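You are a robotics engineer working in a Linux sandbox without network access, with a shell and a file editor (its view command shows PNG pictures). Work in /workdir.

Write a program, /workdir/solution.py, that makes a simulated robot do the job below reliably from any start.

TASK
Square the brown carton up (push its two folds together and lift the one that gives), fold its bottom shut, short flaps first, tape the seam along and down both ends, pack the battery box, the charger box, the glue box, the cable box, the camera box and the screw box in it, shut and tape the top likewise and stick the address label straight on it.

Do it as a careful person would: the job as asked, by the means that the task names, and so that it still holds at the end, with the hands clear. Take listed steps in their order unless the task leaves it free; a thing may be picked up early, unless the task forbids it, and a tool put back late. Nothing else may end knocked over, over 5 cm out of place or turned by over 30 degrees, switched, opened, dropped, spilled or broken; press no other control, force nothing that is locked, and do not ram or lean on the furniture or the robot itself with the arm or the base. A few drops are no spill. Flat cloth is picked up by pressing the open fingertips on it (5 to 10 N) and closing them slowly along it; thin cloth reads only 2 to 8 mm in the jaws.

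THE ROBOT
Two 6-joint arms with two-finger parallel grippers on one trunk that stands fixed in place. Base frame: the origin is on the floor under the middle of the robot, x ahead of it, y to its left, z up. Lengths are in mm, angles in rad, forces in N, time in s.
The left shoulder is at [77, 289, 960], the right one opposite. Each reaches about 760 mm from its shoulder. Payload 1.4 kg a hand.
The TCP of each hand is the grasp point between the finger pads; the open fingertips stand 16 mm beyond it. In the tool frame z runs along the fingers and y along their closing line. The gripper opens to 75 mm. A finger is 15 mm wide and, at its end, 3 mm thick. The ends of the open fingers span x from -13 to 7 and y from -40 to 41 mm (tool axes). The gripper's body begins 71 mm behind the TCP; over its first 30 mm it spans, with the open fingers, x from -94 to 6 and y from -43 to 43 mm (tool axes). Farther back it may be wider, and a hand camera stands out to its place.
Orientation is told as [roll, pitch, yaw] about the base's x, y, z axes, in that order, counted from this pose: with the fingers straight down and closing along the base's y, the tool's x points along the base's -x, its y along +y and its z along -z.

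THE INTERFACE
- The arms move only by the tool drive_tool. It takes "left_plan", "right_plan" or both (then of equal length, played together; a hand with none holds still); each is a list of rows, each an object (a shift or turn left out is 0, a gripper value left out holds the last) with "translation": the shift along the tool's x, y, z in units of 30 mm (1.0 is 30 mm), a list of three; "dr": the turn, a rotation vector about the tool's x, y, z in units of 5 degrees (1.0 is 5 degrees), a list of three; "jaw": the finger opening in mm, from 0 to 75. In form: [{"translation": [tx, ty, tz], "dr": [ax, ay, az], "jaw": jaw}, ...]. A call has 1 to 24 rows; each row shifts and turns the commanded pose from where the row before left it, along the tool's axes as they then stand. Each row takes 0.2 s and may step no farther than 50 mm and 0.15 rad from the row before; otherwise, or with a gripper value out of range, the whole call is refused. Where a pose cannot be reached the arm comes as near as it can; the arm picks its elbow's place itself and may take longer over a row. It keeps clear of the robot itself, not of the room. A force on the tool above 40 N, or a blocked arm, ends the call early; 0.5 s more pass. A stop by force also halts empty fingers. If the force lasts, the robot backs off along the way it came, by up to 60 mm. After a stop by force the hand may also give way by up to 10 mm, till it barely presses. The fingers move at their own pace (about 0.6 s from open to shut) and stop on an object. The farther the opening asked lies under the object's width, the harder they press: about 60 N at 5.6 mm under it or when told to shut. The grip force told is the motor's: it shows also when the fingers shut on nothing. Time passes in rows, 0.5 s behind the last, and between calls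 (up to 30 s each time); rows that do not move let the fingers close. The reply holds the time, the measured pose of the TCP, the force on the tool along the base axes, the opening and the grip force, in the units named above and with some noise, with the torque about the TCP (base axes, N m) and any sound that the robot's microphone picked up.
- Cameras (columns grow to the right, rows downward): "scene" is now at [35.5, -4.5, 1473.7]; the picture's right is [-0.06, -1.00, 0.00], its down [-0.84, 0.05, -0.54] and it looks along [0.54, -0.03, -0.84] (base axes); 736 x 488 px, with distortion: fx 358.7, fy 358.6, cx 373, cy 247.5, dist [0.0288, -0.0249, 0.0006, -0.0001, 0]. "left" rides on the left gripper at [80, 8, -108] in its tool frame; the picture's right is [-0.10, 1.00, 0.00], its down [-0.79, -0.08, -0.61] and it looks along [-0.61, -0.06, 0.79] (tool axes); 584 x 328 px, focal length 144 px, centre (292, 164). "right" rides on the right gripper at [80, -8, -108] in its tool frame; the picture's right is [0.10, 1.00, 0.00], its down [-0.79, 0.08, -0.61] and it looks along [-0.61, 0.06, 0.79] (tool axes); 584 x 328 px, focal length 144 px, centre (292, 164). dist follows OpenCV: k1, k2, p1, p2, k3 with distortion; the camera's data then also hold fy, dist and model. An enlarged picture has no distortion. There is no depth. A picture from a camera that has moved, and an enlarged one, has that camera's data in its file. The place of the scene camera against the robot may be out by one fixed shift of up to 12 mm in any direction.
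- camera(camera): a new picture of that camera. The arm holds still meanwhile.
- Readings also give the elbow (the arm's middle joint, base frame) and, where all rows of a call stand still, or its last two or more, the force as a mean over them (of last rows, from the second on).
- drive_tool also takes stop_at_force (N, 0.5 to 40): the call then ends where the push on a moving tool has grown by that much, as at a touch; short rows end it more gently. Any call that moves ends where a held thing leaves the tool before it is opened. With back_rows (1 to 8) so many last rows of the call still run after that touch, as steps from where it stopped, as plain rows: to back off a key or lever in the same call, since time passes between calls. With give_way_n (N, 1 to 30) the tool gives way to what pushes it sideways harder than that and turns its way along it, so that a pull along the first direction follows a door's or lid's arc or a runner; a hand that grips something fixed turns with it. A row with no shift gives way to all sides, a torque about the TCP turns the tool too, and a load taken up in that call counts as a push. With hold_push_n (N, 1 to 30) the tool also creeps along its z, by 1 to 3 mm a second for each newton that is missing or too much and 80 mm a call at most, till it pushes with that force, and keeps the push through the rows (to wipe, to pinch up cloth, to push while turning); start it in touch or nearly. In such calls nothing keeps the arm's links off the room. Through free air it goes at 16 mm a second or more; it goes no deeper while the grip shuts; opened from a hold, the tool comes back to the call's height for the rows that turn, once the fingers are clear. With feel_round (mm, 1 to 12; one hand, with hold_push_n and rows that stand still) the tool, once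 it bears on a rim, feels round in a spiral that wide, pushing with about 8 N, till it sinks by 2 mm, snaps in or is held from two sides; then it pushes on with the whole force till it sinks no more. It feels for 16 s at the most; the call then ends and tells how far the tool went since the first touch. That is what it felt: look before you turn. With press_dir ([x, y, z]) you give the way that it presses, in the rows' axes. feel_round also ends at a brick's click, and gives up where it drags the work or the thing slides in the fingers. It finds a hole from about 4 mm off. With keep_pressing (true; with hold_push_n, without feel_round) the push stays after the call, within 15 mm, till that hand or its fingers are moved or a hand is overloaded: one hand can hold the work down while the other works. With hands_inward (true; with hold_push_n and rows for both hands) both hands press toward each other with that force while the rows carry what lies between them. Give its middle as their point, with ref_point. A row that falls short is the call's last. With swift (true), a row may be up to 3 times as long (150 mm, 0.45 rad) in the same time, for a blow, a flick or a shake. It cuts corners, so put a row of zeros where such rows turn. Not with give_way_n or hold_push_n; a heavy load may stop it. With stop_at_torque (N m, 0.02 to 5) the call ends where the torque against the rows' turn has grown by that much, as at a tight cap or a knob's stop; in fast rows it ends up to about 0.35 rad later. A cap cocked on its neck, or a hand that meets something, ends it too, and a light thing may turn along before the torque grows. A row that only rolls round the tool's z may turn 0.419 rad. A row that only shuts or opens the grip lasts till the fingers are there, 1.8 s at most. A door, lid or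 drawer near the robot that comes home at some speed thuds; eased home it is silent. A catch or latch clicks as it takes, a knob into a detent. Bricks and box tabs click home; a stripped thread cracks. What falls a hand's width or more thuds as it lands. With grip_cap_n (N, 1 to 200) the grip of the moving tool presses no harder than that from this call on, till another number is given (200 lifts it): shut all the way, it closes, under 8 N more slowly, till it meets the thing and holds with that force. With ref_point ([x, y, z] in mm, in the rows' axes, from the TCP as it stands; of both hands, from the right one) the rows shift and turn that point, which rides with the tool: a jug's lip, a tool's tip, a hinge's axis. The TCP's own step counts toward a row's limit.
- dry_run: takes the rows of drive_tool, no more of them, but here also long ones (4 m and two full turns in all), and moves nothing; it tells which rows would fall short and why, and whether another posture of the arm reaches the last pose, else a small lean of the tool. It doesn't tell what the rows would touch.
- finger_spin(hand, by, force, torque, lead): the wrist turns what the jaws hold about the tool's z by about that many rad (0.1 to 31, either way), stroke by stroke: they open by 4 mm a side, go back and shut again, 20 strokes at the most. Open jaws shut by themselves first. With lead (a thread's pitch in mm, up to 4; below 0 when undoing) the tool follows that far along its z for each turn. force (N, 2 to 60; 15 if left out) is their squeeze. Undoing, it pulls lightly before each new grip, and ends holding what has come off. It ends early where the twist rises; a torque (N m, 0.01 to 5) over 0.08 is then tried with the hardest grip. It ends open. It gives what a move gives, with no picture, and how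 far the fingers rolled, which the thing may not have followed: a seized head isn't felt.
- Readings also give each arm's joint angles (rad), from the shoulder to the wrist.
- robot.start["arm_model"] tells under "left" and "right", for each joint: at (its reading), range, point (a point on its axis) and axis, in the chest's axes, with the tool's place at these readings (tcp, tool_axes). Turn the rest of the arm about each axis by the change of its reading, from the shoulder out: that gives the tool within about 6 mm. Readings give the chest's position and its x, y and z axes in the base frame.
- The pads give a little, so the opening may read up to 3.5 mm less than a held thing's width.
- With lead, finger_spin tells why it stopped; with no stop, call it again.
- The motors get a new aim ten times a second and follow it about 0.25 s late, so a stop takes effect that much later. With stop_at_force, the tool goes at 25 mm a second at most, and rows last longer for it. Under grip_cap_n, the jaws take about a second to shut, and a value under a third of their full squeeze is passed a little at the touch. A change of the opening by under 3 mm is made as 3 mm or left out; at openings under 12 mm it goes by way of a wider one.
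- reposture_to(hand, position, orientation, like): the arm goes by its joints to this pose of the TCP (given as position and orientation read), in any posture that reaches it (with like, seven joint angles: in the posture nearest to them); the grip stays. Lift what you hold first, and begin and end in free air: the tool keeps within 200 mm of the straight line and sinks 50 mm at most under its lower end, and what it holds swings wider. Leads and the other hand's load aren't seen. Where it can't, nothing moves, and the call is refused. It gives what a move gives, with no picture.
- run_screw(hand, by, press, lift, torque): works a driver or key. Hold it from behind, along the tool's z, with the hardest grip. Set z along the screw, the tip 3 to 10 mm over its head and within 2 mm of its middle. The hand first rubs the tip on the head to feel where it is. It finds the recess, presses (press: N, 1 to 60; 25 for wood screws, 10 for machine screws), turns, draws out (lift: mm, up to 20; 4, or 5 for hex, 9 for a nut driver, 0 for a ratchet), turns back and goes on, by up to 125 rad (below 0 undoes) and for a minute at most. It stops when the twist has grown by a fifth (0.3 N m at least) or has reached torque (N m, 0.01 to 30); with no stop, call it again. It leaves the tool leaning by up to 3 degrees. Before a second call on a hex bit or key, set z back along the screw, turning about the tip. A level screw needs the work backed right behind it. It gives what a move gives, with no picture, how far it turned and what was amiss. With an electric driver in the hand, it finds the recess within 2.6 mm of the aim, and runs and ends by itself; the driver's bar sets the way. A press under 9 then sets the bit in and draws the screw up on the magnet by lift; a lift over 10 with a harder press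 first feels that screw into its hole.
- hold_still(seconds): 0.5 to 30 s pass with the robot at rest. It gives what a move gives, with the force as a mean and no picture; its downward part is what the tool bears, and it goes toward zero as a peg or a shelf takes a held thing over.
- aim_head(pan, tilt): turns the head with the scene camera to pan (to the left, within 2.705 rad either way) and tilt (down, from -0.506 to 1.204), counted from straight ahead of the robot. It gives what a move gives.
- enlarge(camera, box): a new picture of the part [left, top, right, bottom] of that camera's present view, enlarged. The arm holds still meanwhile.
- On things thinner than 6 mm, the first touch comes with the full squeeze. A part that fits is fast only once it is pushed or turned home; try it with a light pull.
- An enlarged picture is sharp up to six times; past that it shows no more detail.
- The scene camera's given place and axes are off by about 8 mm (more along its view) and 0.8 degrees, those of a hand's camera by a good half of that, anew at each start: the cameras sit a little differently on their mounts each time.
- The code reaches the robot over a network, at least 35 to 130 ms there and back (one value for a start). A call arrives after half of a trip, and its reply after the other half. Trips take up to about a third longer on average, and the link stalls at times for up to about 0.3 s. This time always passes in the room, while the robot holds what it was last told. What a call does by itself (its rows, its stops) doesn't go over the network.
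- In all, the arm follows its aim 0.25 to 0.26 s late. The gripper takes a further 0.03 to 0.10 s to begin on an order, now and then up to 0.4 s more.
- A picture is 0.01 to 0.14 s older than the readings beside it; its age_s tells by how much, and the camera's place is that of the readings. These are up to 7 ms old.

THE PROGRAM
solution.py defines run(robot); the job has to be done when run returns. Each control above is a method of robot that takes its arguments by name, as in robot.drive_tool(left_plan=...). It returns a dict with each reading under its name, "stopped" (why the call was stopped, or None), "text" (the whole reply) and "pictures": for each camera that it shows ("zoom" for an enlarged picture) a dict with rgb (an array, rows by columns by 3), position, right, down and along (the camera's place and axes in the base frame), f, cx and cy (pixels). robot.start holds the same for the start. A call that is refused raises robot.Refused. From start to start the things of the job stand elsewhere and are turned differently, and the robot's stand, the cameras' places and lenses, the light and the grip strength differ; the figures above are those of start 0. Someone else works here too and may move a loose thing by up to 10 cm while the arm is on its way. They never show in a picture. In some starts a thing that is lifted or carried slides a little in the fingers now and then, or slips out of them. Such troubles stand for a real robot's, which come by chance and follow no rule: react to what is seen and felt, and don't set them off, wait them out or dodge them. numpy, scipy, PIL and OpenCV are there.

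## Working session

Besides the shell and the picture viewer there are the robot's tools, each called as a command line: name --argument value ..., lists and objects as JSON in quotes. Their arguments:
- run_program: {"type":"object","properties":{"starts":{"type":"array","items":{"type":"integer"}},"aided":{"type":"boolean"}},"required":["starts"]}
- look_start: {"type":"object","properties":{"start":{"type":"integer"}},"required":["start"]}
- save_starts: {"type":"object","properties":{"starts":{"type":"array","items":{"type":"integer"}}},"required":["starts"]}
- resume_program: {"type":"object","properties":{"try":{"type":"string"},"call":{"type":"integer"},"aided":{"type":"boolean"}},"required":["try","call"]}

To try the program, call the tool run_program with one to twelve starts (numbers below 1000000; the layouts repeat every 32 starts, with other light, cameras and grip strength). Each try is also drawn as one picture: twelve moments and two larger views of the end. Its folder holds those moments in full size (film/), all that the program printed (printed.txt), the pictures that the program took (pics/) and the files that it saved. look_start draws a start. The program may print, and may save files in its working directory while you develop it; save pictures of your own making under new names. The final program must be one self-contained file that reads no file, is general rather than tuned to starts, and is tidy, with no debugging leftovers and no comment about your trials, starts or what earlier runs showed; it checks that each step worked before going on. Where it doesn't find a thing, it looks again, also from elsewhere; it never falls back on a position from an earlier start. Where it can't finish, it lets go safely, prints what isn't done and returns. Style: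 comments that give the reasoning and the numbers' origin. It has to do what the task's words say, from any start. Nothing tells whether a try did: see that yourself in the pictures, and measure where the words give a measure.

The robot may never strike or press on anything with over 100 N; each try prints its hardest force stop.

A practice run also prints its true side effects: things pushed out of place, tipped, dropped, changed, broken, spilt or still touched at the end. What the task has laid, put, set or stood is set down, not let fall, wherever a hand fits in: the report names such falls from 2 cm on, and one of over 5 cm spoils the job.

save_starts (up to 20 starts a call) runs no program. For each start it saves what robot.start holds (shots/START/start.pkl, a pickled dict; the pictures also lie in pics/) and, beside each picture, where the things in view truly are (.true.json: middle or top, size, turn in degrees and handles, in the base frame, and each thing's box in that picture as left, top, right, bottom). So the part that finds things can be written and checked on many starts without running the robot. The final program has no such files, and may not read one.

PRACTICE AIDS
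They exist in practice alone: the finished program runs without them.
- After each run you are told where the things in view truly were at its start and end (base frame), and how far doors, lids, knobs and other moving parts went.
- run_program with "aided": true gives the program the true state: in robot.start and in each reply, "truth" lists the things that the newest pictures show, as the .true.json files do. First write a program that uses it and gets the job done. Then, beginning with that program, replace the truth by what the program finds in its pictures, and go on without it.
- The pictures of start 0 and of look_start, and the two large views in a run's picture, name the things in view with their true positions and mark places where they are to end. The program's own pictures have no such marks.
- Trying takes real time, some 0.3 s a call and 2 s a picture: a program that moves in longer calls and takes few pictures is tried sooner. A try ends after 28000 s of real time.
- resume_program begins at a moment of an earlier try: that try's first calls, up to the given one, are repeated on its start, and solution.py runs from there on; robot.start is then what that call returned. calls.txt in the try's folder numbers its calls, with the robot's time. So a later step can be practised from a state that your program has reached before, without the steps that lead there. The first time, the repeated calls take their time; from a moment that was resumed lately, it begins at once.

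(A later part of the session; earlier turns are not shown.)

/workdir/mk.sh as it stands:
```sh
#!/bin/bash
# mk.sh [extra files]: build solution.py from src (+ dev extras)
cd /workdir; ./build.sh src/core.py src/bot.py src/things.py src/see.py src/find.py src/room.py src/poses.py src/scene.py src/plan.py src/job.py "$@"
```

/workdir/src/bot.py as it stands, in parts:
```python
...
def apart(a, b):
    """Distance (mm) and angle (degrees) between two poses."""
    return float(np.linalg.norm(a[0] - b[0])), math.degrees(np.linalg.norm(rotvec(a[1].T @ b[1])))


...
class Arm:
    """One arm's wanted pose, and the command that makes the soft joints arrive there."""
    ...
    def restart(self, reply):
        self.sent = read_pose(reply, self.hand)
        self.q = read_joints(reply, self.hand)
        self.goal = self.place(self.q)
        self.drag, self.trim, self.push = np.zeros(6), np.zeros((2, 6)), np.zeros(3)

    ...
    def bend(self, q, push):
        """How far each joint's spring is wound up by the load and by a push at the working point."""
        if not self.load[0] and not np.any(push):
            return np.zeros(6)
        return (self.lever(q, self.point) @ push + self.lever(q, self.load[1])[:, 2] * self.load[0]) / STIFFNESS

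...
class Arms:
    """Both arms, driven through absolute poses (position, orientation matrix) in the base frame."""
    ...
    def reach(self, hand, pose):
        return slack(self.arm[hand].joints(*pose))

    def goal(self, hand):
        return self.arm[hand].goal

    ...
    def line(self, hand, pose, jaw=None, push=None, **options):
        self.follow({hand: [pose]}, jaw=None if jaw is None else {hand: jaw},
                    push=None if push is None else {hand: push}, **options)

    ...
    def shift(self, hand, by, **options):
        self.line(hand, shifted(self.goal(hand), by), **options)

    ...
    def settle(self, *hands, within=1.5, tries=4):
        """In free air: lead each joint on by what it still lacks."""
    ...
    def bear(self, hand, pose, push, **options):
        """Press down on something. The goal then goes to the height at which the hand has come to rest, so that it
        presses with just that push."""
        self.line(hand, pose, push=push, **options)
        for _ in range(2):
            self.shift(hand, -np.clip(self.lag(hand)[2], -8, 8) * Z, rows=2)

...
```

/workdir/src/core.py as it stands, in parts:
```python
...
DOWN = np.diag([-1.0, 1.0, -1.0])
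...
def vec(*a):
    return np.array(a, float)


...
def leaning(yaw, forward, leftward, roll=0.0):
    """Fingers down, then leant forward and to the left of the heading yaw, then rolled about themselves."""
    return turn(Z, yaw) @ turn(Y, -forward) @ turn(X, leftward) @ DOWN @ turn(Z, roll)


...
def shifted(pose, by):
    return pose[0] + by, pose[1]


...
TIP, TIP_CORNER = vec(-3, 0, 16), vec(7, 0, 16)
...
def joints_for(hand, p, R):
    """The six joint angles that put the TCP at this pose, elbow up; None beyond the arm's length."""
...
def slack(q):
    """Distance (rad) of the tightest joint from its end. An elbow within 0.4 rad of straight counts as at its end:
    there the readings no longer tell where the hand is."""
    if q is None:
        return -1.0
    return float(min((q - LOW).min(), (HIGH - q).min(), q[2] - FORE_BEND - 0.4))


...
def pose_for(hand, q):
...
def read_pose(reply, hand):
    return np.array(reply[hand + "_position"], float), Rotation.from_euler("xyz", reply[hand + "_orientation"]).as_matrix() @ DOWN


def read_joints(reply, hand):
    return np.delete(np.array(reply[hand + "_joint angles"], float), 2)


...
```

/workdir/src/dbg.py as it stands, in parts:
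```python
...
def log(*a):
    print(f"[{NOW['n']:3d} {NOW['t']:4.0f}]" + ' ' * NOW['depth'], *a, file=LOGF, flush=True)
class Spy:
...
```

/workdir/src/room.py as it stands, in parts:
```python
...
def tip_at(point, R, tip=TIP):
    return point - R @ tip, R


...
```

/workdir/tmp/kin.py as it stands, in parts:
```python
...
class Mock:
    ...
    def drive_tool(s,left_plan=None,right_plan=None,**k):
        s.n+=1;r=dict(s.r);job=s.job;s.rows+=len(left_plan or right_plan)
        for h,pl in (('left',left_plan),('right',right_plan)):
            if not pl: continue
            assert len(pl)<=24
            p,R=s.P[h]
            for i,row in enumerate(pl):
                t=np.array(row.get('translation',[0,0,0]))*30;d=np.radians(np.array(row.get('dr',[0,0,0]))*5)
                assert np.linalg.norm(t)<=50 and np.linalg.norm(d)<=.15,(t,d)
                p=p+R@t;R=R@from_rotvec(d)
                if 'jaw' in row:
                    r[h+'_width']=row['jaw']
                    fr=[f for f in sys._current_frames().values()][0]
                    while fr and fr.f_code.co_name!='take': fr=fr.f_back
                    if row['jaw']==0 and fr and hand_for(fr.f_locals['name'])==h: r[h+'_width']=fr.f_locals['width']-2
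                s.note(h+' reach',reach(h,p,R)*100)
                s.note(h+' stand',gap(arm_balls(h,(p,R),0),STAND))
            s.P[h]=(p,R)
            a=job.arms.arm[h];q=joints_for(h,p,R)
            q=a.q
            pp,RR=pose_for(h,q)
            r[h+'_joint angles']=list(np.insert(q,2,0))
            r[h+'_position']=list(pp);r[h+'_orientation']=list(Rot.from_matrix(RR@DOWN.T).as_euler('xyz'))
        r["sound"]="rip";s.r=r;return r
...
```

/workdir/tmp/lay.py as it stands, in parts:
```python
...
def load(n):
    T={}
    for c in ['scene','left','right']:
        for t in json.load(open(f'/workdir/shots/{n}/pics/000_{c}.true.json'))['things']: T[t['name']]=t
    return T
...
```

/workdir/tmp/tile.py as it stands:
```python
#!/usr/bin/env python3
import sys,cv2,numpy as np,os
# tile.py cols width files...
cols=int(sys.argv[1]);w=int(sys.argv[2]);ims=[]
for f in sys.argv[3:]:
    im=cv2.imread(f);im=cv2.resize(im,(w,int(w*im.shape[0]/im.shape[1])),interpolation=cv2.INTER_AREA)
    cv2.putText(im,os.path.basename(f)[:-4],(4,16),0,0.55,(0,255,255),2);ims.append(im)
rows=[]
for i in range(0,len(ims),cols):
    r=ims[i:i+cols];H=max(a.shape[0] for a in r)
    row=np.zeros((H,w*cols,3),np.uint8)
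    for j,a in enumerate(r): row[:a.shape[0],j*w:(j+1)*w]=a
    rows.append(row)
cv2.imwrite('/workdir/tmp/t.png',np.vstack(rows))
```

```bash
cd /workdir; grep -n '' runs/068_start0/log.txt | sed -n '/stand it upright/,/pack the battery/p' | cut -c1-230 | head -90
```

```text
413:[373  678] ===== stand it upright
414:[374  678] FIT carton 0.93 [374] [423.6 -94.5  46.8  88.7  90.   88.9  89.5  90.    0.3  -2.1   1.4   1.4   1. ] | true inside [426.0, -90.0, 921.0] -43.0 
415:[374  678] > carry
416:[375  683]  m20 l:[303  17 884] lag[2 0 2] P[0 0 0] w0 
417:[376  688]  m22 r:[ 545 -203  884] lag[-3 -3  2] P[0 0 0] w0 
418:[378  688]  FIT carton 0.79 [377, 378] [426.6 -94.2  46.6  88.3  90.   88.9  89.5  90.    0.3  -2.1   1.4   1.4   1. ] | true inside [426.0, -90.0, 921.0] -43.0 lb=90 fb=90 lw=89 lt=0 rt=-0 rw=89 rb=90 
419:[379  689]  m1 l:[324   1 885] lag[0 1 1] P[0 0 0] w0 r:[ 529 -186  882] lag[-1 -5  4] P[0 0 0] w0 
420:[380  690]  m1 r:[ 529 -188  886] lag[ 0 -3  0] P[0 0 0] w0 
421:[381  691]  m1 r:[ 530 -190  890] lag[-2 -1 -4] P[0 0 0] w0 
422:[382  692]  m3 l:[334  -9 884] lag[1 0 2] P[0 0 0] w0 r:[ 518 -182  889] lag[-1  2 -3] P[0 0 0] w0 
423:[383  693]  m4 l:[337 -10 884] lag[0 0 2] P[ 7 -7  0] w0 r:[ 515 -179  890] lag[ 1  1 -4] P[-7  7  0] w0 
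424:[384  694]  m1 l:[337 -10 888] lag[0 0 5] P[ 7 -7  1] w0 r:[ 515 -179  899] lag[ 1  1 -6] P[-7  7  1] w0 
425:[385  697]  m4 l:[340  27 881] lag[0 0 0] P[0 0 0] w0 r:[ 493 -183  894] lag[0 0 0] P[0 0 0] w0 stopped in row 4 (left hand): the arm was blocked; the commanded pose is now the measured one
426:[385  697]  EXC carry Failed('a move was cut short (stopped in row 4 (left hand): the arm was blocked; the commanded pose is now the measured one)')
427:[385  697] > back_off
428:[386  698]  m3 l:[341  25 883] lag[-1  2 -2] P[0 0 0] w0 r:[ 492 -183  894] lag[1 0 0] P[0 0 0] w0 
429:[387  700]  m6 l:[315  32 942] lag[-2  4 -5] P[0 0 0] w0 
430:[388  701]  m5 r:[ 478 -213  940] lag[ 5 -2  2] P[0 0 0] w0 
431:[389  706] m19 l:[155 542 971] lag[-3  1 13] P[0 0 0] w0 
432:[390  710] m19 r:[ 154 -545  987] lag[-2  2 -3] P[0 0 0] w0 
433:[391  710] FIT carton 0.41 [391] [419.  -76.6  40.2  87.8  90.   91.5  89.   90.   -0.6  -6.2   1.4   0.1   1. ] | true inside [414.0, -74.0, 921.0] -55.0 
434:[393  711] FIT carton 0.24 [393] [432.5 -64.7   3.3  88.7  90.   82.9  89.4  90.    0.3  -2.1   4.1   3.5   1. ] | true inside [414.0, -74.0, 921.0] -55.0 
435:[393  711] FIT carton 0.92 [393] [412.3 -78.7  34.8  89.   90.   86.6  83.3  89.8  -0.4  -5.4  -1.5   1.3   1. ] | true inside [414.0, -74.0, 921.0] -55.0 
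436:[393  711] FIT carton 0.92 [393] [412.3 -78.9  34.8  89.   90.   86.5  89.4  89.7  -0.4  -5.7  -1.4   1.4   1. ] | true inside [414.0, -74.0, 921.0] -55.0 
437:[393  711] FIT carton 0.92 [393] [412.4 -78.9  34.8  89.   90.   86.6  89.4  89.7  -0.5  -5.7  -1.4   1.4   1. ] | true inside [414.0, -74.0, 921.0] -55.0 
438:[393  711] FIT carton 0.35 [393] [422.7 -67.4  50.2  83.8  90.   90.1  89.3  89.9  -3.3  -3.3   1.4  -4.    1. ] | true inside [414.0, -74.0, 921.0] -55.0 
439:[393  711] FIT carton 0.19 [393] [436.9 -43.8  78.6  79.9  90.   88.9  89.5  90.   -3.8   0.7   1.4   3.    1. ] | true inside [414.0, -74.0, 921.0] -55.0 
440:[393  711] FIT carton 0.24 [393] [ 497.2 -108.7  103.9   75.    90.    88.9   89.3   90.    -4.6   -2.1    1.4    1.     1. ] | true inside [414.0, -74.0, 921.0] -55.0 
441:[394  711] FIT carton 0.94 [394] [412.  -78.   34.9  88.6  90.   88.2  89.2  89.7   0.   -8.1  -3.3   1.6   1. ] | true inside [414.0, -74.0, 921.0] -55.0 
442:[394  711] > carry
443:[395  717]  m18 l:[322  50 891] lag[-3  5 -5] P[0 0 0] w0 
444:[396  721]  m19 r:[ 502 -206  884] lag[ 4 -6  2] P[0 0 0] w0 
445:[398  721]  FIT carton 0.83 [397, 398] [411.9 -73.9  34.4  87.6  90.   88.2  89.2  89.7   0.   -8.1  -3.3   1.6   1. ] | true inside [414.0, -74.0, 921.0] -55.0 lb=90 fb=90 lw=89 lt=0 rt=-0 rw=89 rb=90 
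446:[399  722]  m1 l:[335  34 893] lag[-3  8 -7] P[0 0 0] w0 r:[ 485 -184  883] lag[ 6 -5  3] P[0 0 0] w0 
447:[400  723]  m1 l:[336  37 891] lag[-3  5 -5] P[0 0 0] w0 r:[ 490 -186  888] lag[ 1 -4 -2] P[0 0 0] w0 
448:[401  724]  m1 l:[333  42 886] lag[ 0 -1  0] P[0 0 0] w0 r:[ 491 -189  887] lag[ 0 -1 -1] P[0 0 0] w0 
449:[402  725]  m3 l:[342  31 886] lag[ 0 -1  0] P[0 0 0] w0 r:[ 484 -177  891] lag[-2  0 -5] P[0 0 0] w0 
450:[403  726]  m4 l:[343  28 887] lag[ 0 -1 -1] P[ 6 -8  0] w0 r:[ 480 -175  891] lag[ 1  0 -5] P[-6  8  0] w0 
451:[404  728]  m1 l:[339  37 883] lag[0 0 0] P[0 0 0] w0 r:[ 480 -179  902] lag[0 0 0] P[0 0 0] w0 stopped in row 1 (left hand): the arm was blocked; the commanded pose is now the measured one
452:[404  728]  EXC carry Failed('a move was cut short (stopped in row 1 (left hand): the arm was blocked; the commanded pose is now the measured one)')
453:[404  728] > back_off
454:[405  729]  m3 l:[340  35 886] lag[-1  2 -2] P[0 0 0] w0 r:[ 479 -179  902] lag[ 1  0 -1] P[0 0 0] w0 
455:[406  731]  m6 l:[313  41 944] lag[-1  5 -5] P[0 0 0] w0 
456:[407  732]  m6 r:[ 473 -204  951] lag[ 7 -3  6] P[0 0 0] w0 
457:[408  737] m19 l:[155 538 970] lag[-3  5 14] P[0 0 0] w0 
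458:[409  741] m18 r:[ 146 -538  989] lag[ 5 -5 -5] P[0 0 0] w0 
459:[410  741] FIT carton 0.94 [410] [404.2 -72.9  33.7  88.6  90.   87.9  89.3  89.7  -0.   -9.5  -3.6   1.4   1. ] | true inside [406.0, -68.0, 921.0] -56.0 
460:[410  741] > carry
461:[411  746]  m18 l:[316  55 891] lag[-2  7 -5] P[0 0 0] w0 
462:[412  750]  m19 r:[ 490 -204  887] lag[ 4 -4 -1] P[0 0 0] w0 
463:[414  750]  FIT carton 0.85 [413, 414] [404.4 -68.1  33.4  87.7  90.   87.9  89.3  89.7  -0.   -9.5  -3.6   1.4   1. ] | true inside [406.0, -68.0, 921.0] -56.0 lb=90 fb=90 lw=89 lt=0 rt=-0 rw=89 rb=90 
464:[415  751]  m1 l:[330  41 893] lag[-3  8 -7] P[0 0 0] w0 r:[ 475 -180  888] lag[ 6 -5 -2] P[0 0 0] w0 
465:[416  752]  m1 l:[330  43 890] lag[-2  6 -4] P[0 0 0] w0 r:[ 480 -181  889] lag[ 2 -4 -3] P[0 0 0] w0 
466:[417  753]  m1 l:[327  49 885] lag[0 0 1] P[0 0 0] w0 r:[ 482 -185  886] lag[-1  0  0] P[0 0 0] w0 
467:[418  754]  m3 l:[336  37 887] lag[ 0 -1 -1] P[0 0 0] w0 r:[ 475 -174  887] lag[-2  1 -1] P[0 0 0] w0 
468:[419  755]  m4 l:[336  34 889] lag[ 1  0 -3] P[ 6 -8  0] w0 r:[ 471 -171  888] lag[ 1  0 -2] P[-6  8  0] w0 
469:[420  756]  m1 l:[335  36 891] lag[ 2 -1  2] P[ 6 -8  1] w0 r:[ 466 -171  897] lag[ 6  0 -4] P[-6  8  1] w0 
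470:[421  757]  m3 l:[345  53 890] lag[ 3 -1  3] P[ 4 -9  1] w0 r:[ 452 -168  897] lag[-1 -3 -4] P[-4  9  1] w0 
471:[422  759]  m3 l:[355  67 890] lag[ 4 -1  3] P[  3 -10   1] w0 r:[ 431 -167  900] lag[-1 -2 -7] P[-3 10  1] w0 
472:[423  760]  m3 l:[370  77 892] lag[2 1 1] P[  1 -10   1] w0 r:[ 412 -165  903] lag[ -5   0 -10] P[-1 10  1] w0 
473:[424  761]  m3 l:[384  87 893] lag[1 1 0] P[  0 -10   1] w0 r:[ 391 -159  905] lag[ -6   1 -12] P[ 0 10  1] w0 
474:[425  762]  m1 l:[385  86 887] lag[ 0  2 -1] P[  0 -10   0] w0 r:[ 388 -159  896] lag[ -3   1 -10] P[ 0 10  0] w0 
475:[426  764]  m4 l:[385  88 884] lag[0 0 2] P[0 0 0] w0 r:[ 389 -162  890] lag[-4  4 -4] P[0 0 0] w0 
476:[427  765]  m5 l:[383 123 885] lag[2 5 1] P[0 0 0] w0 r:[ 381 -196  890] lag[ 4 -2 -4] P[0 0 0] w0 
477:[428  769] m16 l:[154 538 971] lag[-3  5 13] P[0 0 0] w0 
478:[429  772] m15 r:[ 146 -539  990] lag[ 6 -4 -6] P[0 0 0] w0 
479:[430  772] FIT carton 0.93 [430] [386.1 -35.8   0.7  89.   90.   89.3  87.6  89.7   0.   -9.5  -0.1   0.9   1. ] | true inside [387.0, -30.0, 921.0] -89.0 
480:[430  772] > carry
481:[431  778]  m20 l:[386 119 868] lag[-1  9 -5] P[0 0 0] w0 
482:[432  782]  m18 r:[ 378 -191  870] lag[10 -8 -7] P[0 0 0] w0 
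483:[434  782]  FIT carton 0.87 [433, 434] [386.  -33.8   0.7  88.7  90.   89.3  87.6  89.7   0.   -9.5  -0.1   0.9   1. ] | true inside [387.0, -30.0, 921.0] -89.0 lb=90 fb=90 lw=89 lt=0 rt=-0 rw=89 rb=90 
484:[435  783]  m1 l:[389  98 871] lag[-5  8 -8] P[0 0 0] w0 r:[ 377 -167  869] lag[11 -6 -6] P[0 0 0] w0 
485:[436  784]  m1 l:[386  99 867] lag[-2  7 -4] P[0 0 0] w0 r:[ 380 -168  868] lag[ 8 -6 -5] P[0 0 0] w0 
486:[437  784]  m1 l:[382 104 862] lag[2 2 1] P[0 0 0] w0 r:[ 393 -174  876] lag[ -6   0 -13] P[0 0 0] w0 
487:[438  786]  m3 l:[384  91 865] lag[ 0  0 -2] P[0 0 0] w0 r:[ 394 -160  876] lag[ -6   1 -13] P[0 0 0] w0 
488:[439  787]  m4 l:[384  88 865] lag[ 1  2 -2] P[  0 -10   0] w0 r:[ 394 -157  878] lag[ -7   0 -15] P[ 0 10  0] w0 
489:[440  788]  m2 l:[381  88 881] lag[3 1 2] P[  0 -10   1] w0 r:[ 394 -157  901] lag[ -6   1 -18] P[ 0 10  1] w0 
490:[441  790]  m6 l:[376  89 900] lag[7 0 2] P[  0 -10   1] w0 r:[ 390 -156  921] lag[ -5  -1 -19] P[ 0 10  1] w0 
491:[442  792]  m6 l:[373  89 912] lag[ 8  0 -2] P[  0 -10   1] w0 r:[ 388 -157  918] lag[-5  0 -7] P[ 0 10  1] w0 
492:[443  794]  m6 l:[369  88 916] lag[10  1 -6] P[  0 -10   1] w0 r:[ 386 -158  914] lag[-7  1 -5] P[ 0 10  1] w0 
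493:[444  795]  m6 l:[367  87 907] lag[ 9  1 -9] P[  0 -10   1] w0 r:[ 383 -159  900] lag[-6  1 -2] P[ 0 10  1] w0 
494:[445  797]  m6 l:[365  86 891] lag[  9   3 -14] P[  0 -10   1] w0 r:[ 376 -160  877] lag[-1  2  1] P[ 0 10  1] w0 
495:[446  799]  m6 l:[367  85 868] lag[  5   3 -19] P[  0 -10   1] w0 r:[ 371 -160  844] lag[1 2 4] P[ 0 10  1] w0 
496:[447  800]  m3 l:[366  86 847] lag[  6   2 -19] P[  0 -10   0] w0 r:[ 383 -159  824] lag[-11   1   4] P[ 0 10  0] w0 
497:[448  802]  m4 l:[364  90 840] lag[  8  -2 -12] P[0 0 0] w0 r:[ 381 -160  820] lag[-9  2  7] P[0 0 0] w0 
498:[449  803]  m5 l:[368 124 840] lag[  4   4 -13] P[0 0 0] w0 r:[ 367 -197  827] lag[ 5 -1  1] P[0 0 0] w0 
499:[450  807] m15 l:[157 543 975] lag[-6 -1  9] P[0 0 0] w0 
500:[451  810] m13 r:[ 146 -538  987] lag[ 6 -5 -3] P[0 0 0] w0 
501:[452  810] FIT carton 1.00 [452] [375.5 -34.4   0.2  89.2  90.   89.3  87.6  92.8   0.4   3.9   0.5   0.9   2. ] | true inside [417.0, -32.0, 899.0] -91.0 rt=-0 
502:[452  810] > carry
```

```bash
cd /workdir; ls runs/068_start0/; grep -rl "was blocked" runs/*/log.txt runs/*/printed.txt 2>/dev/null | head -20; cat tmp/v2.py; cat > tmp/b1.py <<'E'
exec(open('tmp/v2.py').read())
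import pickle
np.set_printoptions(precision=3, suppress=True, linewidth=200)
rec=pickle.load(open('runs/068_start0/rec.pkl','rb'))
def lead(hand,q,push,point=TIP):
    a=Arm.__new__(Arm);a.hand=hand;a.load=(0,np.zeros(3));a.point=point
    b=a.bend(q,vec(*push));p0=pose_for(hand,q);p1=pose_for(hand,q+b)
    return b,apart(p0,p1),slack(q+b)
# joint readings from the hand pictures just before
for n,h,push in ((377,'left',(7,-7,1)),(378,'right',(-7,7,1)),(397,'left',(6,-8,1)),(413,'left',(6,-8,1)),(433,'left',(0,-10,1)),(434,'right',(0,10,1)),(670,'right',(-9,0,-6)),(670,'left',(9,0,-6))):
    q=rec['views'][n]['q'][h];print(n,h,q,*lead(h,q,push))
E
python3 tmp/b1.py
```

```text
calls.txt
film
film.png
log.txt
pics
printed.txt
rec.pkl
solution.py
runs/068_start0/log.txt
runs/009_start26/printed.txt
runs/011_start26/printed.txt
runs/028_start25/printed.txt
runs/051_start25/printed.txt
runs/052_start25/printed.txt
runs/068_start0/printed.txt
import pickle,time,sys
sys.path.insert(0,'/workdir/tmp')
from lay import load
for f in 'core bot things see find room poses scene plan job'.split(): exec(compile(open(f'/workdir/src/{f}.py').read(),f'/workdir/src/{f}.py','exec'))
np.set_printoptions(precision=1,suppress=True,linewidth=200)
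def true_world(T):
    true={b:vec(*T[b+' box']['centre'][:2],T[b+' box']['yaw']) for b in BOXES if b+' box' in T}
    t=T['brown carton inside'];yaw=t['yaw']+90;o=vec(*t['top'])+45*turn(Z,yaw)@X;true['carton']=vec(o[0],o[1],wrap(yaw),2,*[0]*9)
    t=T['address label'];true['label']=vec(*t['centre'][:2],t['yaw']+90,815)
    if 'red tape gun' in T: t=T['red tape gun'];true['gun']=vec(*t['centre'][:2],t['yaw'])
    return true
def blank():
    w={k:np.zeros(len(v)) for k,v in ERRORS.items()}
    w.update({name: np.zeros(3) for name in ("gun", *BOXES)}, slip=np.zeros(6),label=vec(0, 0, 0, LABEL_HEIGHT), carton=vec(0, 0, 0, 2, *[0] * 9))
    return w
def draw(view,names,world,s=1):
    im=cv2.resize(view.rgb[:,:,::-1].astype(np.uint8),None,fx=s,fy=s,interpolation=cv2.INTER_CUBIC)
    for n in names:
        for p in view.outline(view.shape(n,world),world)[1]:
            if np.isfinite(p).all(): cv2.circle(im,(int(p[0]*s),int(p[1]*s)),1,(255,0,255),-1)
    return im
377 left [ 1.154 -0.024  2.464  0.005  2.365  1.421] [-0.004 -0.012 -0.042 -0.181  0.003  0.032] (64.57802036836618, 14.881485536111846) 0.6059613160271913
378 right [-0.115  1.075  0.829  1.386  0.346 -1.4  ] [ 0.051  0.001  0.016  0.136 -0.059  0.033] (44.53616980261526, 11.136951279457932) 0.01417927933501928
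397 left [ 0.922 -0.211  2.676 -0.283  2.053  1.037] [ 0.007 -0.011 -0.044 -0.181 -0.042  0.031] (70.96124422452502, 14.665599474868406) 0.4223168654564482
413 left [ 0.915 -0.258  2.712 -0.283  2.028  1.023] [ 0.007 -0.011 -0.044 -0.18  -0.04   0.03 ] (70.53712705534801, 14.52168962418897) 0.3859526719785782
433 left [ 0.281  0.272  2.922 -1.419  1.126  0.148] [ 0.04  -0.007 -0.015 -0.047 -0.135  0.032] (39.14608804005776, 10.509848917883707) 0.07043472391039396
434 right [-0.066  0.161  2.868 -1.037  0.738  0.033] [ 0.04  -0.003 -0.    -0.008 -0.135  0.031] (35.07777722722171, 9.862083369739615) 0.18619259200370042
670 right [ 0.354  0.424  1.534  0.604  0.852 -1.066] [ 0.029  0.036  0.053  0.242 -0.046  0.041] (86.92951823824947, 20.817401874052575) 0.6897536742186008
670 left [ 0.894 -0.093  2.197  0.225  1.208 -0.602] [-0.038  0.028  0.011 -0.016  0.161 -0.031] (44.96206626499033, 10.797204734452976) 0.8459760854632994
```

```bash
cd /workdir; python3 tmp/tile.py 2 800 runs/068_start0/pics/720_zoom.png runs/068_start0/pics/726_zoom.png runs/068_start0/pics/741_zoom.png runs/068_start0/pics/697_left.png
```

```text
(no output)
```

View /workdir/tmp/t.png

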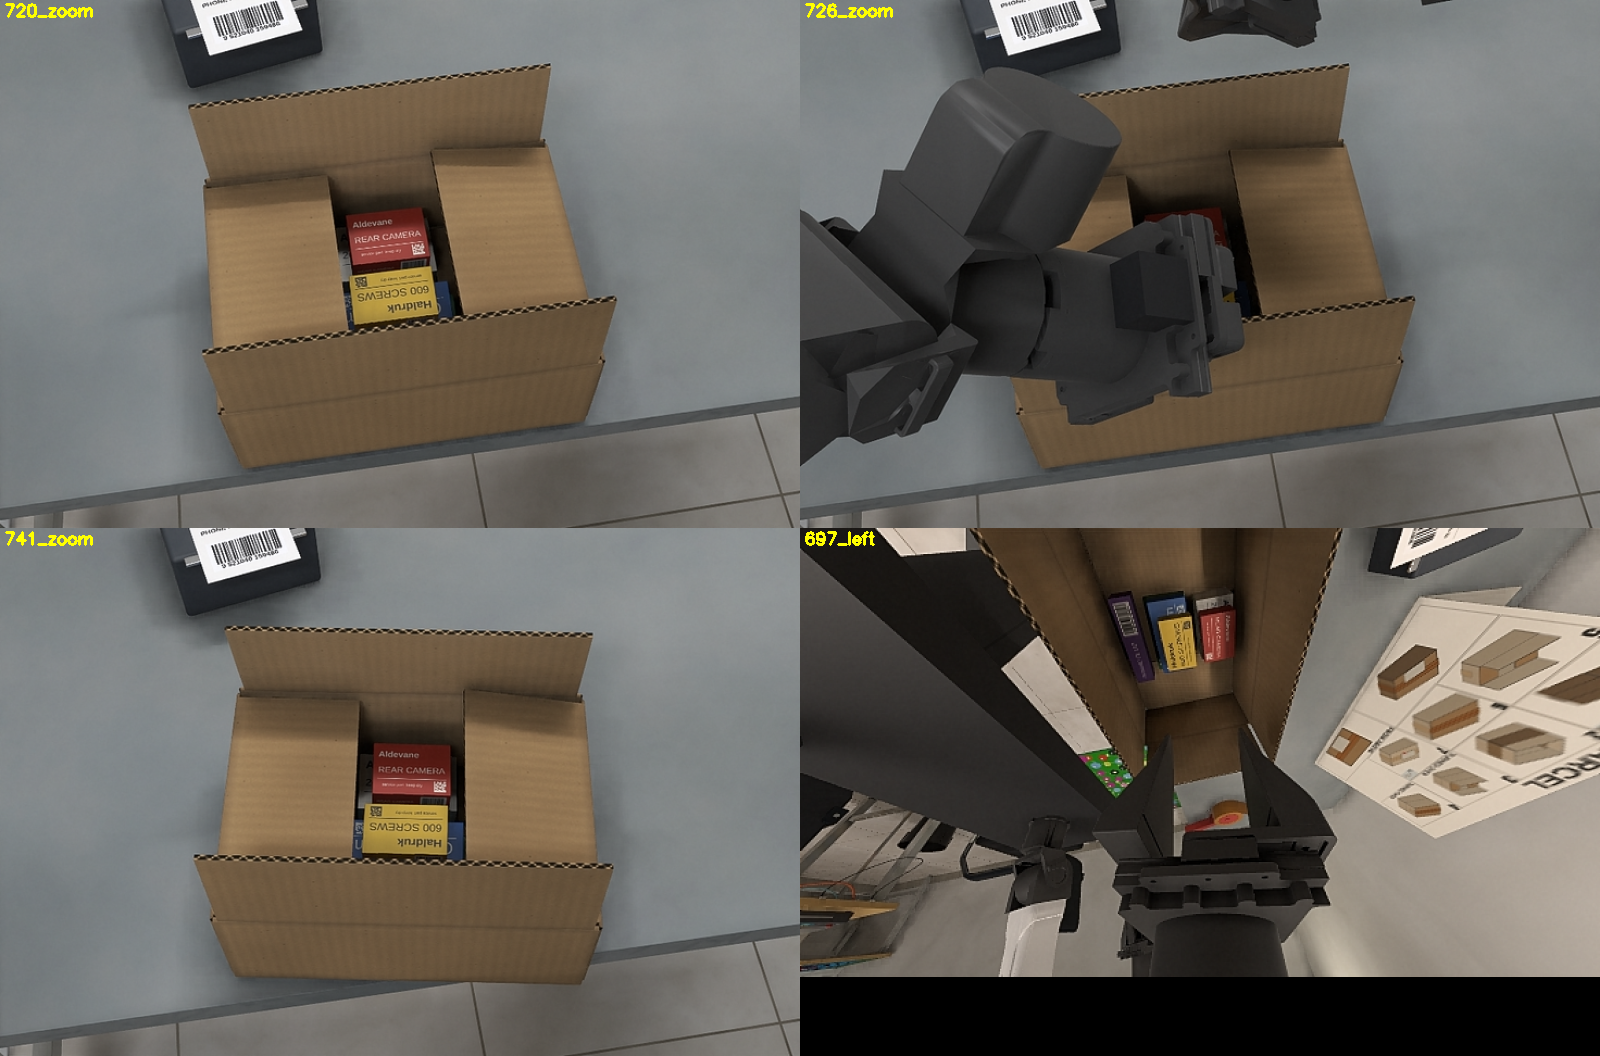

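```bash
cd /workdir; grep -n '' runs/068_start0/log.txt | sed -n '/fold the short top/,/fold the long top/p' | cut -c1-230 | head -60;  grep -n '' runs/068_start0/log.txt | sed -n '/fold the short bottom/,/fold the long bottom/p' | cut -c1-230 | head -60; grep -h -B3 "was blocked" runs/0{09,11,28,51,52}*/printed.txt | cut -c1-250 | head -50
```

```text
707:[642 1118] ===== fold the short top flaps
708:[642 1118] > fold_short_flaps
709:[643 1124]  m24 l:[194 540 984] lag[-43   2   0] P[0 0 0] w0 
710:[644 1125]  m2 l:[149 542 982] lag[2 1 2] P[0 0 0] w0 
711:[645 1125]  FIT carton 1.00 [645] [385.6 -33.8  -0.3  88.9  90.   52.7  87.6  92.8   0.2   3.9  -0.1   1.2   3. ] | true inside [387.0, -29.0, 748.0] -90.0 
712:[646 1130]  m23 l:[388 103 944] lag[-1  2  1] P[0 0 0] w0 
713:[647 1136]  m22 r:[ 385 -171  948] lag[ 0 -2 -2] P[0 0 0] w0 
714:[648 1136]  FIT carton 0.89 [648] [385.5 -33.8  -0.3  88.9  90.   52.7  87.6  92.8   0.2   3.9  -0.1   1.2   3. ] | true inside [387.0, -29.0, 748.0] -90.0 lb=90 lw=89 lt=0 ft=0 bt=1 rt=-0 rw=89 rb=90 
715:[649 1137]  m3 l:[387 104 908] lag[-1  2  3] P[0 0 0] w0 r:[ 382 -169  916] lag[ 3 -4 -5] P[0 0 0] w0 
716:[650 1138]  m1 l:[385 106 909] lag[1 0 2] P[0 0 0] w0 r:[ 383 -166  910] lag[ 2 -7  1] P[0 0 0] w0 
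717:[651 1138]  m1 r:[ 374 -176  908] lag[11  3  3] P[0 0 0] w0 
718:[652 1140]  m3 l:[387  88 911] lag[-1  3 -1] P[ 0 -2  0] w0 r:[ 394 -151  922] lag[ -9  -7 -12] P[0 2 0] w0 
719:[653 1141]  m4 l:[387  74 905] lag[-1 -7  2] P[ 0 -3 -1] w0 r:[ 393 -131  921] lag[ -8  -3 -13] P[ 0  3 -1] w0 
720:[654 1142]  m4 l:[384  57 893] lag[  2 -11   4] P[ 0 -3 -3] w0 r:[ 392 -106  909] lag[ -7  -7 -12] P[ 0  3 -2] w0 
721:[655 1144]  m4 l:[383  39 876] lag[ 2 -9  3] P[ 0 -2 -3] w0 r:[392 -86 889] lag[ -6 -11 -10] P[ 0  2 -3] w0 
722:[656 1145]  m4 l:[383  27 843] lag[ 2 -8  3] P[ 0  0 -4] w0 r:[391 -78 853] lag[-6 -9 -8] P[ 0  0 -4] w0 
723:[657 1147]  m4 l:[386  35 812] lag[ 0 -3  2] P[ 0  2 -3] w0 r:[387 -90 823] lag[-1 -9 -9] P[ 0 -2 -3] w0 
724:[658 1148]  m4 l:[391  46 804] lag[-5  2 -2] P[ 0  2 -2] w0 r:[ 385 -110  813] lag[  0  -7 -11] P[ 0 -3 -3] w0 
725:[659 1149]  m2 l:[391  60 798] lag[-5  2 -1] P[ 0  3 -1] w0 r:[ 388 -124  812] lag[ -3  -6 -15] P[ 0 -4 -2] w0 
726:[659 1149]  FOLDED inside [387.0, -29.0, 748.0] -90.0 lb=90 fb=90 lw=89 lt=155 rt=134 rw=89 rb=90 
727:[661 1157]  m14 l:[386  38 885] lag[0 0 4] P[0 0 0] w0 r:[ 388 -108  897] lag[-3  3 -9] P[0 0 0] w0 
728:[662 1159]  m5 l:[387  68 961] lag[-1 -1  3] P[0 0 0] w0 r:[ 389 -142  969] lag[-4  7 -6] P[0 0 0] w0 
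729:[663 1164]  m22 l:[153 542 980] lag[-1  1  4] P[0 0 0] w0 
730:[664 1169]  m22 r:[ 151 -542  985] lag[ 1 -1 -1] P[0 0 0] w0 
731:[665 1169]  FIT carton 1.00 [665] [385.6 -34.2  -0.2  89.   90.   51.1  87.6  92.8  86.9   0.9  87.8   1.3   3. ] | true inside [387.0, -29.0, 748.0] -90.0 
732:[665 1169] ===== fold the long top flaps
272:[241  426] ===== fold the short bottom flaps
273:[241  426] > fold_short_flaps
274:[242  426]  FIT carton 0.97 [242] [381.9 -38.6  -1.5  91.5   0.3   1.4  -0.2   1.5  -0.5   0.3   0.8   0.3   1. ] | true inside [382.0, -33.0, 921.0] -91.0 rb=-0 
275:[243  431]  m22 l:[ 385   96 1027] lag[0 4 2] P[0 0 0] w0 
276:[244  436]  m23 r:[ 379 -175 1027] lag[-1 -3  2] P[0 0 0] w0 
277:[245  436]  FIT carton 0.94 [245] [381.8 -38.6  -1.5  91.5   0.3   1.4  -0.2   1.5  -0.5   0.3   0.8   0.3   1. ] | true inside [382.0, -33.0, 921.0] -91.0 lb=-0 fb=-0 bb=0 lw=91 rw=91 rb=-0 
278:[246  438]  m3 l:[384  97 992] lag[1 3 2] P[0 0 0] w0 r:[ 378 -175  994] lag[ 0 -3  0] P[0 0 0] w0 
279:[247  439]  m1 l:[383  99 993] lag[2 2 1] P[0 0 0] w0 r:[ 379 -177  993] lag[ 0 -1  1] P[0 0 0] w0 
280:[248  440]  m1 l:[385 102 993] lag[ 0 -1  1] P[0 0 0] w0 
281:[249  441]  m3 l:[389  85 994] lag[-4  1  0] P[ 0 -2  0] w0 r:[ 382 -159  995] lag[-4 -4 -1] P[0 2 0] w0 
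282:[250  442]  m4 l:[387  70 987] lag[-3 -8  4] P[ 0 -3 -1] w0 r:[ 382 -143  990] lag[-3  4  1] P[ 0  3 -1] w0 
283:[251  444]  m4 l:[385  49 976] lag[-1 -8  4] P[ 0 -3 -3] w0 r:[ 382 -121  977] lag[-2  3  3] P[ 0  3 -2] w0 
284:[252  445]  m4 l:[385  31 958] lag[-1 -6  4] P[ 0 -2 -3] w0 r:[ 382 -104  960] lag[-2  2  3] P[ 0  2 -3] w0 
285:[253  446]  m4 l:[385  22 923] lag[-2 -8  6] P[ 0  0 -4] w0 r:[382 -93 925] lag[-2  1  4] P[ 0  0 -3] w0 
286:[254  448]  m4 l:[384  29 895] lag[-1 -2  2] P[ 0  1 -2] w0 r:[ 382 -103  895] lag[-2 -2  2] P[ 0 -1 -2] w0 
287:[255  449]  m4 l:[389  40 888] lag[-5  4 -3] P[ 0  2 -1] w0 r:[ 380 -118  884] lag[-1 -3  1] P[ 0 -2 -2] w0 
288:[256  450]  m2 l:[389  56 882] lag[-5  2 -1] P[ 0  3 -1] w0 r:[ 383 -130  883] lag[-4 -5 -2] P[ 0 -2 -1] w0 
289:[256  450]  FOLDED inside [383.0, -34.0, 921.0] -91.0 lb=152 lw=91 lt=0 rt=-0 rw=91 rb=151 
290:[258  458]  m14 l:[385  33 972] lag[-1  0  0] P[0 0 0] w0 r:[ 382 -109  973] lag[-2  0 -1] P[0 0 0] w0 
291:[259  460]  m5 l:[ 385   63 1046] lag[-1 -1  1] P[0 0 0] w0 r:[ 381 -138 1045] lag[-2 -2  2] P[0 0 0] w0 
292:[260  465]  m22 l:[154 540 983] lag[-3  2  1] P[0 0 0] w0 
293:[261  470]  m22 r:[ 154 -541  985] lag[-2 -2 -1] P[0 0 0] w0 
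294:[262  470]  FIT carton 1.00 [262] [382.6 -39.2  -1.4  91.2  87.    1.4  87.   -0.8  -0.6   0.3   1.1   0.2   1. ] | true inside [383.0, -34.0, 921.0] -91.0 
295:[262  470] ===== fold the long bottom flaps
70 t=19 l:p[390 -18 756] lag[  0 -13  -9] F[-3  8  5] w0.0 r:p[ 416 -411  898] lag[-29  93   0] F[  2 -20   6] w0.0 |inside [353.0, -113.0, 864.0] -86.0 |left wall 2|back wall 178
80 t=20 l:p[390 -17 756] lag[  0 -14  -9] F[-3  8  7] w0.0 r:p[ 432 -401  909] lag[-46 112  -3] F[  4 -24  10] w0.0 |inside [357.0, -111.0, 866.0] -84.0 |left wall 2|back wall 178
90 t=21 l:p[390 -16 756] lag[  0 -15  -9] F[-3  8  7] w0.0 r:p[ 454 -388  922] lag[-67 129 -14] F[  5 -27  10] w0.0 |inside [361.0, -108.0, 869.0] -80.0 |left wall 2|back wall 178
   cut short: stopped in row 4 (right hand): the arm was blocked (hand on something outside); the commanded pose is now the measured one
--
combo 12 12 740 740
   cut short: stopped in row 13 (left hand): the arm was blocked (hand on something outside); the commanded pose is now the measured one
--
restored 64.4 64.4
   cut short: stopped in row 6 (right hand): the arm was blocked; the commanded pose is now the measured one
--
140 left hand would fall short: row 8, 9, 10, 11, 12, 13 (row 8: the arm would meet the robot's body; short by 16.
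160 left hand would fall short: row 8, 9, 10, 11, 12, 13 (row 8: the arm would meet the robot's body; short by 16.
180 left hand would fall short: row 10, 11, 12, 13 (row 10: the arm would meet the robot's body; short by 5.0 mm a
   cut short: stopped in row 7 (left hand): the arm was blocked (hand on something outside); the commanded pose is now the measured one
--
[ -5  92 926]
held t=311 lF[  1   1 -13] rF[-1 -1  0] |back B 90|front B 90
[ -8  82 923]
   cut short: stopped in row 2 (left hand): the arm was blocked (hand on something outside); the commanded pose is now the measured one
```

```bash
cd /workdir; sed -n '383,386p;403,405p' runs/068_start0/calls.txt; cat > tmp/e_block.py <<'E'
def run(robot):
    robot=Spy(robot);A=Arms(robot)
    t=[t for t in robot.start['truth'] if t['name']=='brown carton inside'][0];print(t['top'],t['yaw'])
    def resync(h):
        p,R=read_pose(A.reply,h);t0=A.reply['t']
        try:
            r=robot.reposture_to(hand=h,position=p.tolist(),orientation=Rotation.from_matrix(R@DOWN.T).as_euler('xyz').tolist(),like=list(A.reply[h+'_joint angles']))
        except robot.Refused as e:
            log('refused',e);return
        log('resync',round(r['t']-t0,2),np.round(apart(read_pose(r,h),(p,R)),1),r['stopped'],r['text'][:200].replace('\n',' | '))
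        A.reply=r;A.arm[h].restart(r);A.arm[h].sent=(p,R)
    def info(h,t0):
        s=A.arm[h].sent;q=joints_for(h,*s)
        return f"dt {A.reply['t']-t0:.2f} lead {np.round(apart(s,read_pose(A.reply,h)),1)} dq {np.round((q-read_joints(A.reply,h))*1000)} F {A.reply[h+'_contact_force']}"
    A.line('right',(vec(200,-450,1000),leaning(-60,0,0)),jaw=0)
    h='left'
    for name,R,pt,rows,slide in (('fwd60',leaning(-40,60,0,90),vec(470,-40,748),1,0),('fwd60x4',leaning(-40,60,0,90),vec(470,-40,748),4,0),
                                 ('fwd60 slide',leaning(-40,60,0,90),vec(470,-40,748),3,12),('side55',leaning(-40,20,-55,90),vec(400,-40,748),1,0)):
        log('TEST',name,A.reach(h,tip_at(pt,R)))
        try:
            A.line(h,tip_at(pt+90*Z,R),jaw=0);A.line(h,tip_at(pt+20*Z,R));A.settle(h);log('free',info(h,A.reply['t']))
            A.bear(h,tip_at(pt,R),-3*Z,step=4)
            g=A.goal(h)
            for k,f in enumerate(range(6,27,2)):
                t0=A.reply['t']
                A.line(h,shifted(g,slide*(k%2)*Y),push=-f*Z,rows=rows);log('   ',f,info(h,t0))
            A.line(h,g,push=0*Z,rows=5)
        except Failed as e:
            log('FAILED',e,'dt',A.reply['t']-t0);resync(h)
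        try: A.shift(h,80*Z)
        except Failed as e: log('FAILED up',e);resync(h)
    log('in free air');resync(h);resync(h)
    print('done')
E
./mk.sh src/dbg.py tmp/e_block.py; python3 - <<'E'
import pickle,json,glob
for n in (25,26,19,1,2):
    T=json.load(open(glob.glob(f'/workdir/shots/{n}/pics/*scene.true.json')[0]))
    T=T if isinstance(T,list) else T.get('things',T)
    print(n,[(t['name'],t.get('centre',t.get('top'))) for t in T if 'box' in t['name'] or 'inside' in t['name'] or 'carton' not in t['name']])
E
```

```text
383 693.4 s drive_tool
384 694.2 s drive_tool
385 696.6 s drive_tool
386 697.8 s drive_tool
403 726.4 s drive_tool
404 727.7 s drive_tool
405 728.9 s drive_tool
25 [('battery box', [387.0, 116.0, 749.0]), ('brown carton inside', [445.0, -105.0, 828.0]), ('charger box', [601.0, 267.0, 757.0]), ('glue box', [444.0, 211.0, 753.0]), ('cable box', [515.0, 85.0, 752.0]), ('camera box', [432.0, 336.0, 751.0]), ('screw box', [550.0, 158.0, 750.0]), ('address label', [665.0, 150.0, 815.0])]
26 [('battery box', [256.0, 39.0, 749.0]), ('brown carton inside', [345.0, -155.0, 828.0]), ('charger box', [313.0, 295.0, 757.0]), ('glue box', [221.0, 191.0, 753.0]), ('cable box', [287.0, 148.0, 752.0]), ('camera box', [505.0, 207.0, 751.0]), ('screw box', [414.0, 137.0, 750.0]), ('address label', [565.0, 100.0, 815.0])]
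19 [('battery box', [333.0, 139.0, 749.0]), ('brown carton inside', [439.0, -35.0, 828.0]), ('charger box', [343.0, 254.0, 757.0]), ('glue box', [514.0, 265.0, 753.0]), ('cable box', [321.0, 376.0, 752.0]), ('camera box', [673.0, 101.0, 751.0]), ('screw box', [441.0, 265.0, 750.0]), ('address label', [633.0, 225.0, 815.0]), ('label feeder', [659.0, 230.0, 777.0])]
1 [('battery box', [402.0, 78.0, 749.0]), ('brown carton inside', [452.0, -162.0, 828.0]), ('charger box', [456.0, 178.0, 757.0]), ('glue box', [615.0, 360.0, 753.0]), ('cable box', [556.0, 81.0, 752.0]), ('camera box', [611.0, 178.0, 751.0]), ('screw box', [400.0, 266.0, 750.0]), ('address label', [737.0, 103.0, 815.0])]
2 [('battery box', [432.0, 261.0, 749.0]), ('brown carton inside', [435.0, -143.0, 828.0]), ('charger box', [516.0, 243.0, 757.0]), ('glue box', [568.0, 404.0, 753.0]), ('cable box', [544.0, 83.0, 752.0]), ('camera box', [444.0, 128.0, 751.0]), ('screw box', [595.0, 165.0, 750.0]), ('address label', [755.0, 221.0, 815.0])]
```

run_program --starts '[25]' --aided true

```text
start 25: the program ran to its end; ended at 60 s after 50 calls; force stops 1, the hardest at 40 N; side effects: none; picture: runs/069_start25/film.png
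truly, at the start (base frame, mm): battery box middle [387.0, 116.0, 749.0], turned -144.0 degrees; brown carton inside top [445.0, -105.0, 828.0], turned -90.0 degrees; charger box middle [601.0, 267.0, 757.0], turned 140.0 degrees; glue box middle [444.0, 211.0, 753.0], turned -178.0 degrees; cable box middle [515.0, 85.0, 752.0], turned -2.0 degrees; camera box middle [432.0, 336.0, 751.0], turned -15.0 degrees; screw box middle [550.0, 158.0, 750.0], turned -67.0 degrees; address label middle [665.0, 150.0, 815.0], turned -90.0 degrees; brown carton left bottom flap middle [400.0, -70.0, 749.0], turned to 0.0 degrees (shut 90.0, open 0.0); brown carton front bottom flap middle [396.0, -105.0, 742.0], turned to 0.0 degrees (shut 90.0, open 0.0); brown carton left wall middle [490.0, -70.0, 749.0], turned to 2.0 degrees (shut 90.0, open 0.0); brown carton back bottom flap middle [396.0, -275.0, 752.0], turned to 0.0 degrees (shut 90.0, open 0.0); brown carton back wall middle [490.0, -275.0, 752.0], turned to 178.0 degrees (shut 90.0, open 0.0); brown carton left top flap middle [580.0, -70.0, 749.0], turned to 0.0 degrees (shut 90.0, open 0.0); brown carton front top flap middle [584.0, -105.0, 742.0], turned to 0.0 degrees (shut 90.0, open 0.0); brown carton back top flap middle [584.0, -275.0, 752.0], turned to 0.0 degrees (shut 90.0, open 0.0)
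truly, at the end (base frame, mm): battery box middle [387.0, 116.0, 749.0], turned -144.0 degrees; brown carton inside top [448.0, -106.0, 828.0], turned -90.0 degrees; charger box middle [601.0, 267.0, 757.0], turned 140.0 degrees; glue box middle [444.0, 211.0, 753.0], turned -178.0 degrees; cable box middle [516.0, 85.0, 752.0], turned -2.0 degrees; camera box middle [432.0, 336.0, 751.0], turned -15.0 degrees; screw box middle [550.0, 158.0, 750.0], turned -67.0 degrees; address label middle [665.0, 150.0, 815.0], turned -90.0 degrees; brown carton left bottom flap middle [403.0, -71.0, 749.0], turned to 0.0 degrees (shut 90.0, open 0.0); brown carton front bottom flap middle [399.0, -106.0, 742.0], turned to 0.0 degrees (shut 90.0, open 0.0); brown carton left wall middle [493.0, -72.0, 749.0], turned to 2.0 degrees (shut 90.0, open 0.0); brown carton left top flap middle [583.0, -72.0, 749.0], turned to 0.0 degrees (shut 90.0, open 0.0); brown carton front top flap middle [586.0, -108.0, 742.0], turned to 0.1 degrees (shut 90.0, open 0.0); brown carton back bottom flap middle [397.0, -276.0, 752.0], turned to 0.0 degrees (shut 90.0, open 0.0); brown carton back wall middle [491.0, -277.0, 752.0], turned to 178.0 degrees (shut 90.0, open 0.0); brown carton back top flap middle [585.0, -277.0, 752.0], turned to 0.0 degrees (shut 90.0, open 0.0)
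truly, parts that move: brown carton left bottom flap turns from 90 (shut) to 0 (open) degrees: 0 at the start, 0 to 0 on the way, 0 at the end; brown carton front bottom flap turns from 90 (shut) to 0 (open) degrees: 0 at the start, 0 to 0 on the way, 0 at the end; brown carton left wall turns from 90 (shut) to 0 (open) degrees: 2 at the start, 2 to 2 on the way, 2 at the end; brown carton back bottom flap turns from 90 (shut) to 0 (open) degrees: 0 at the start, 0 to 0 on the way, 0 at the end; brown carton back wall turns from 90 (shut) to 0 (open) degrees: 178 at the start, 178 to 178 on the way, 178 at the end; brown carton left top flap turns from 90 (shut) to 0 (open) degrees: 0 at the start, 0 to 0 on the way, 0 at the end; brown carton front top flap turns from 90 (shut) to 0 (open) degrees: 0 at the start, 0 to 0.1 on the way, 0.1 at the end; brown carton back top flap turns from 90 (shut) to 0 (open) degrees: 0 at the start, 0 to 0 on the way, 0 at the end
[445.0, -105.0, 828.0] -90.0
done
```

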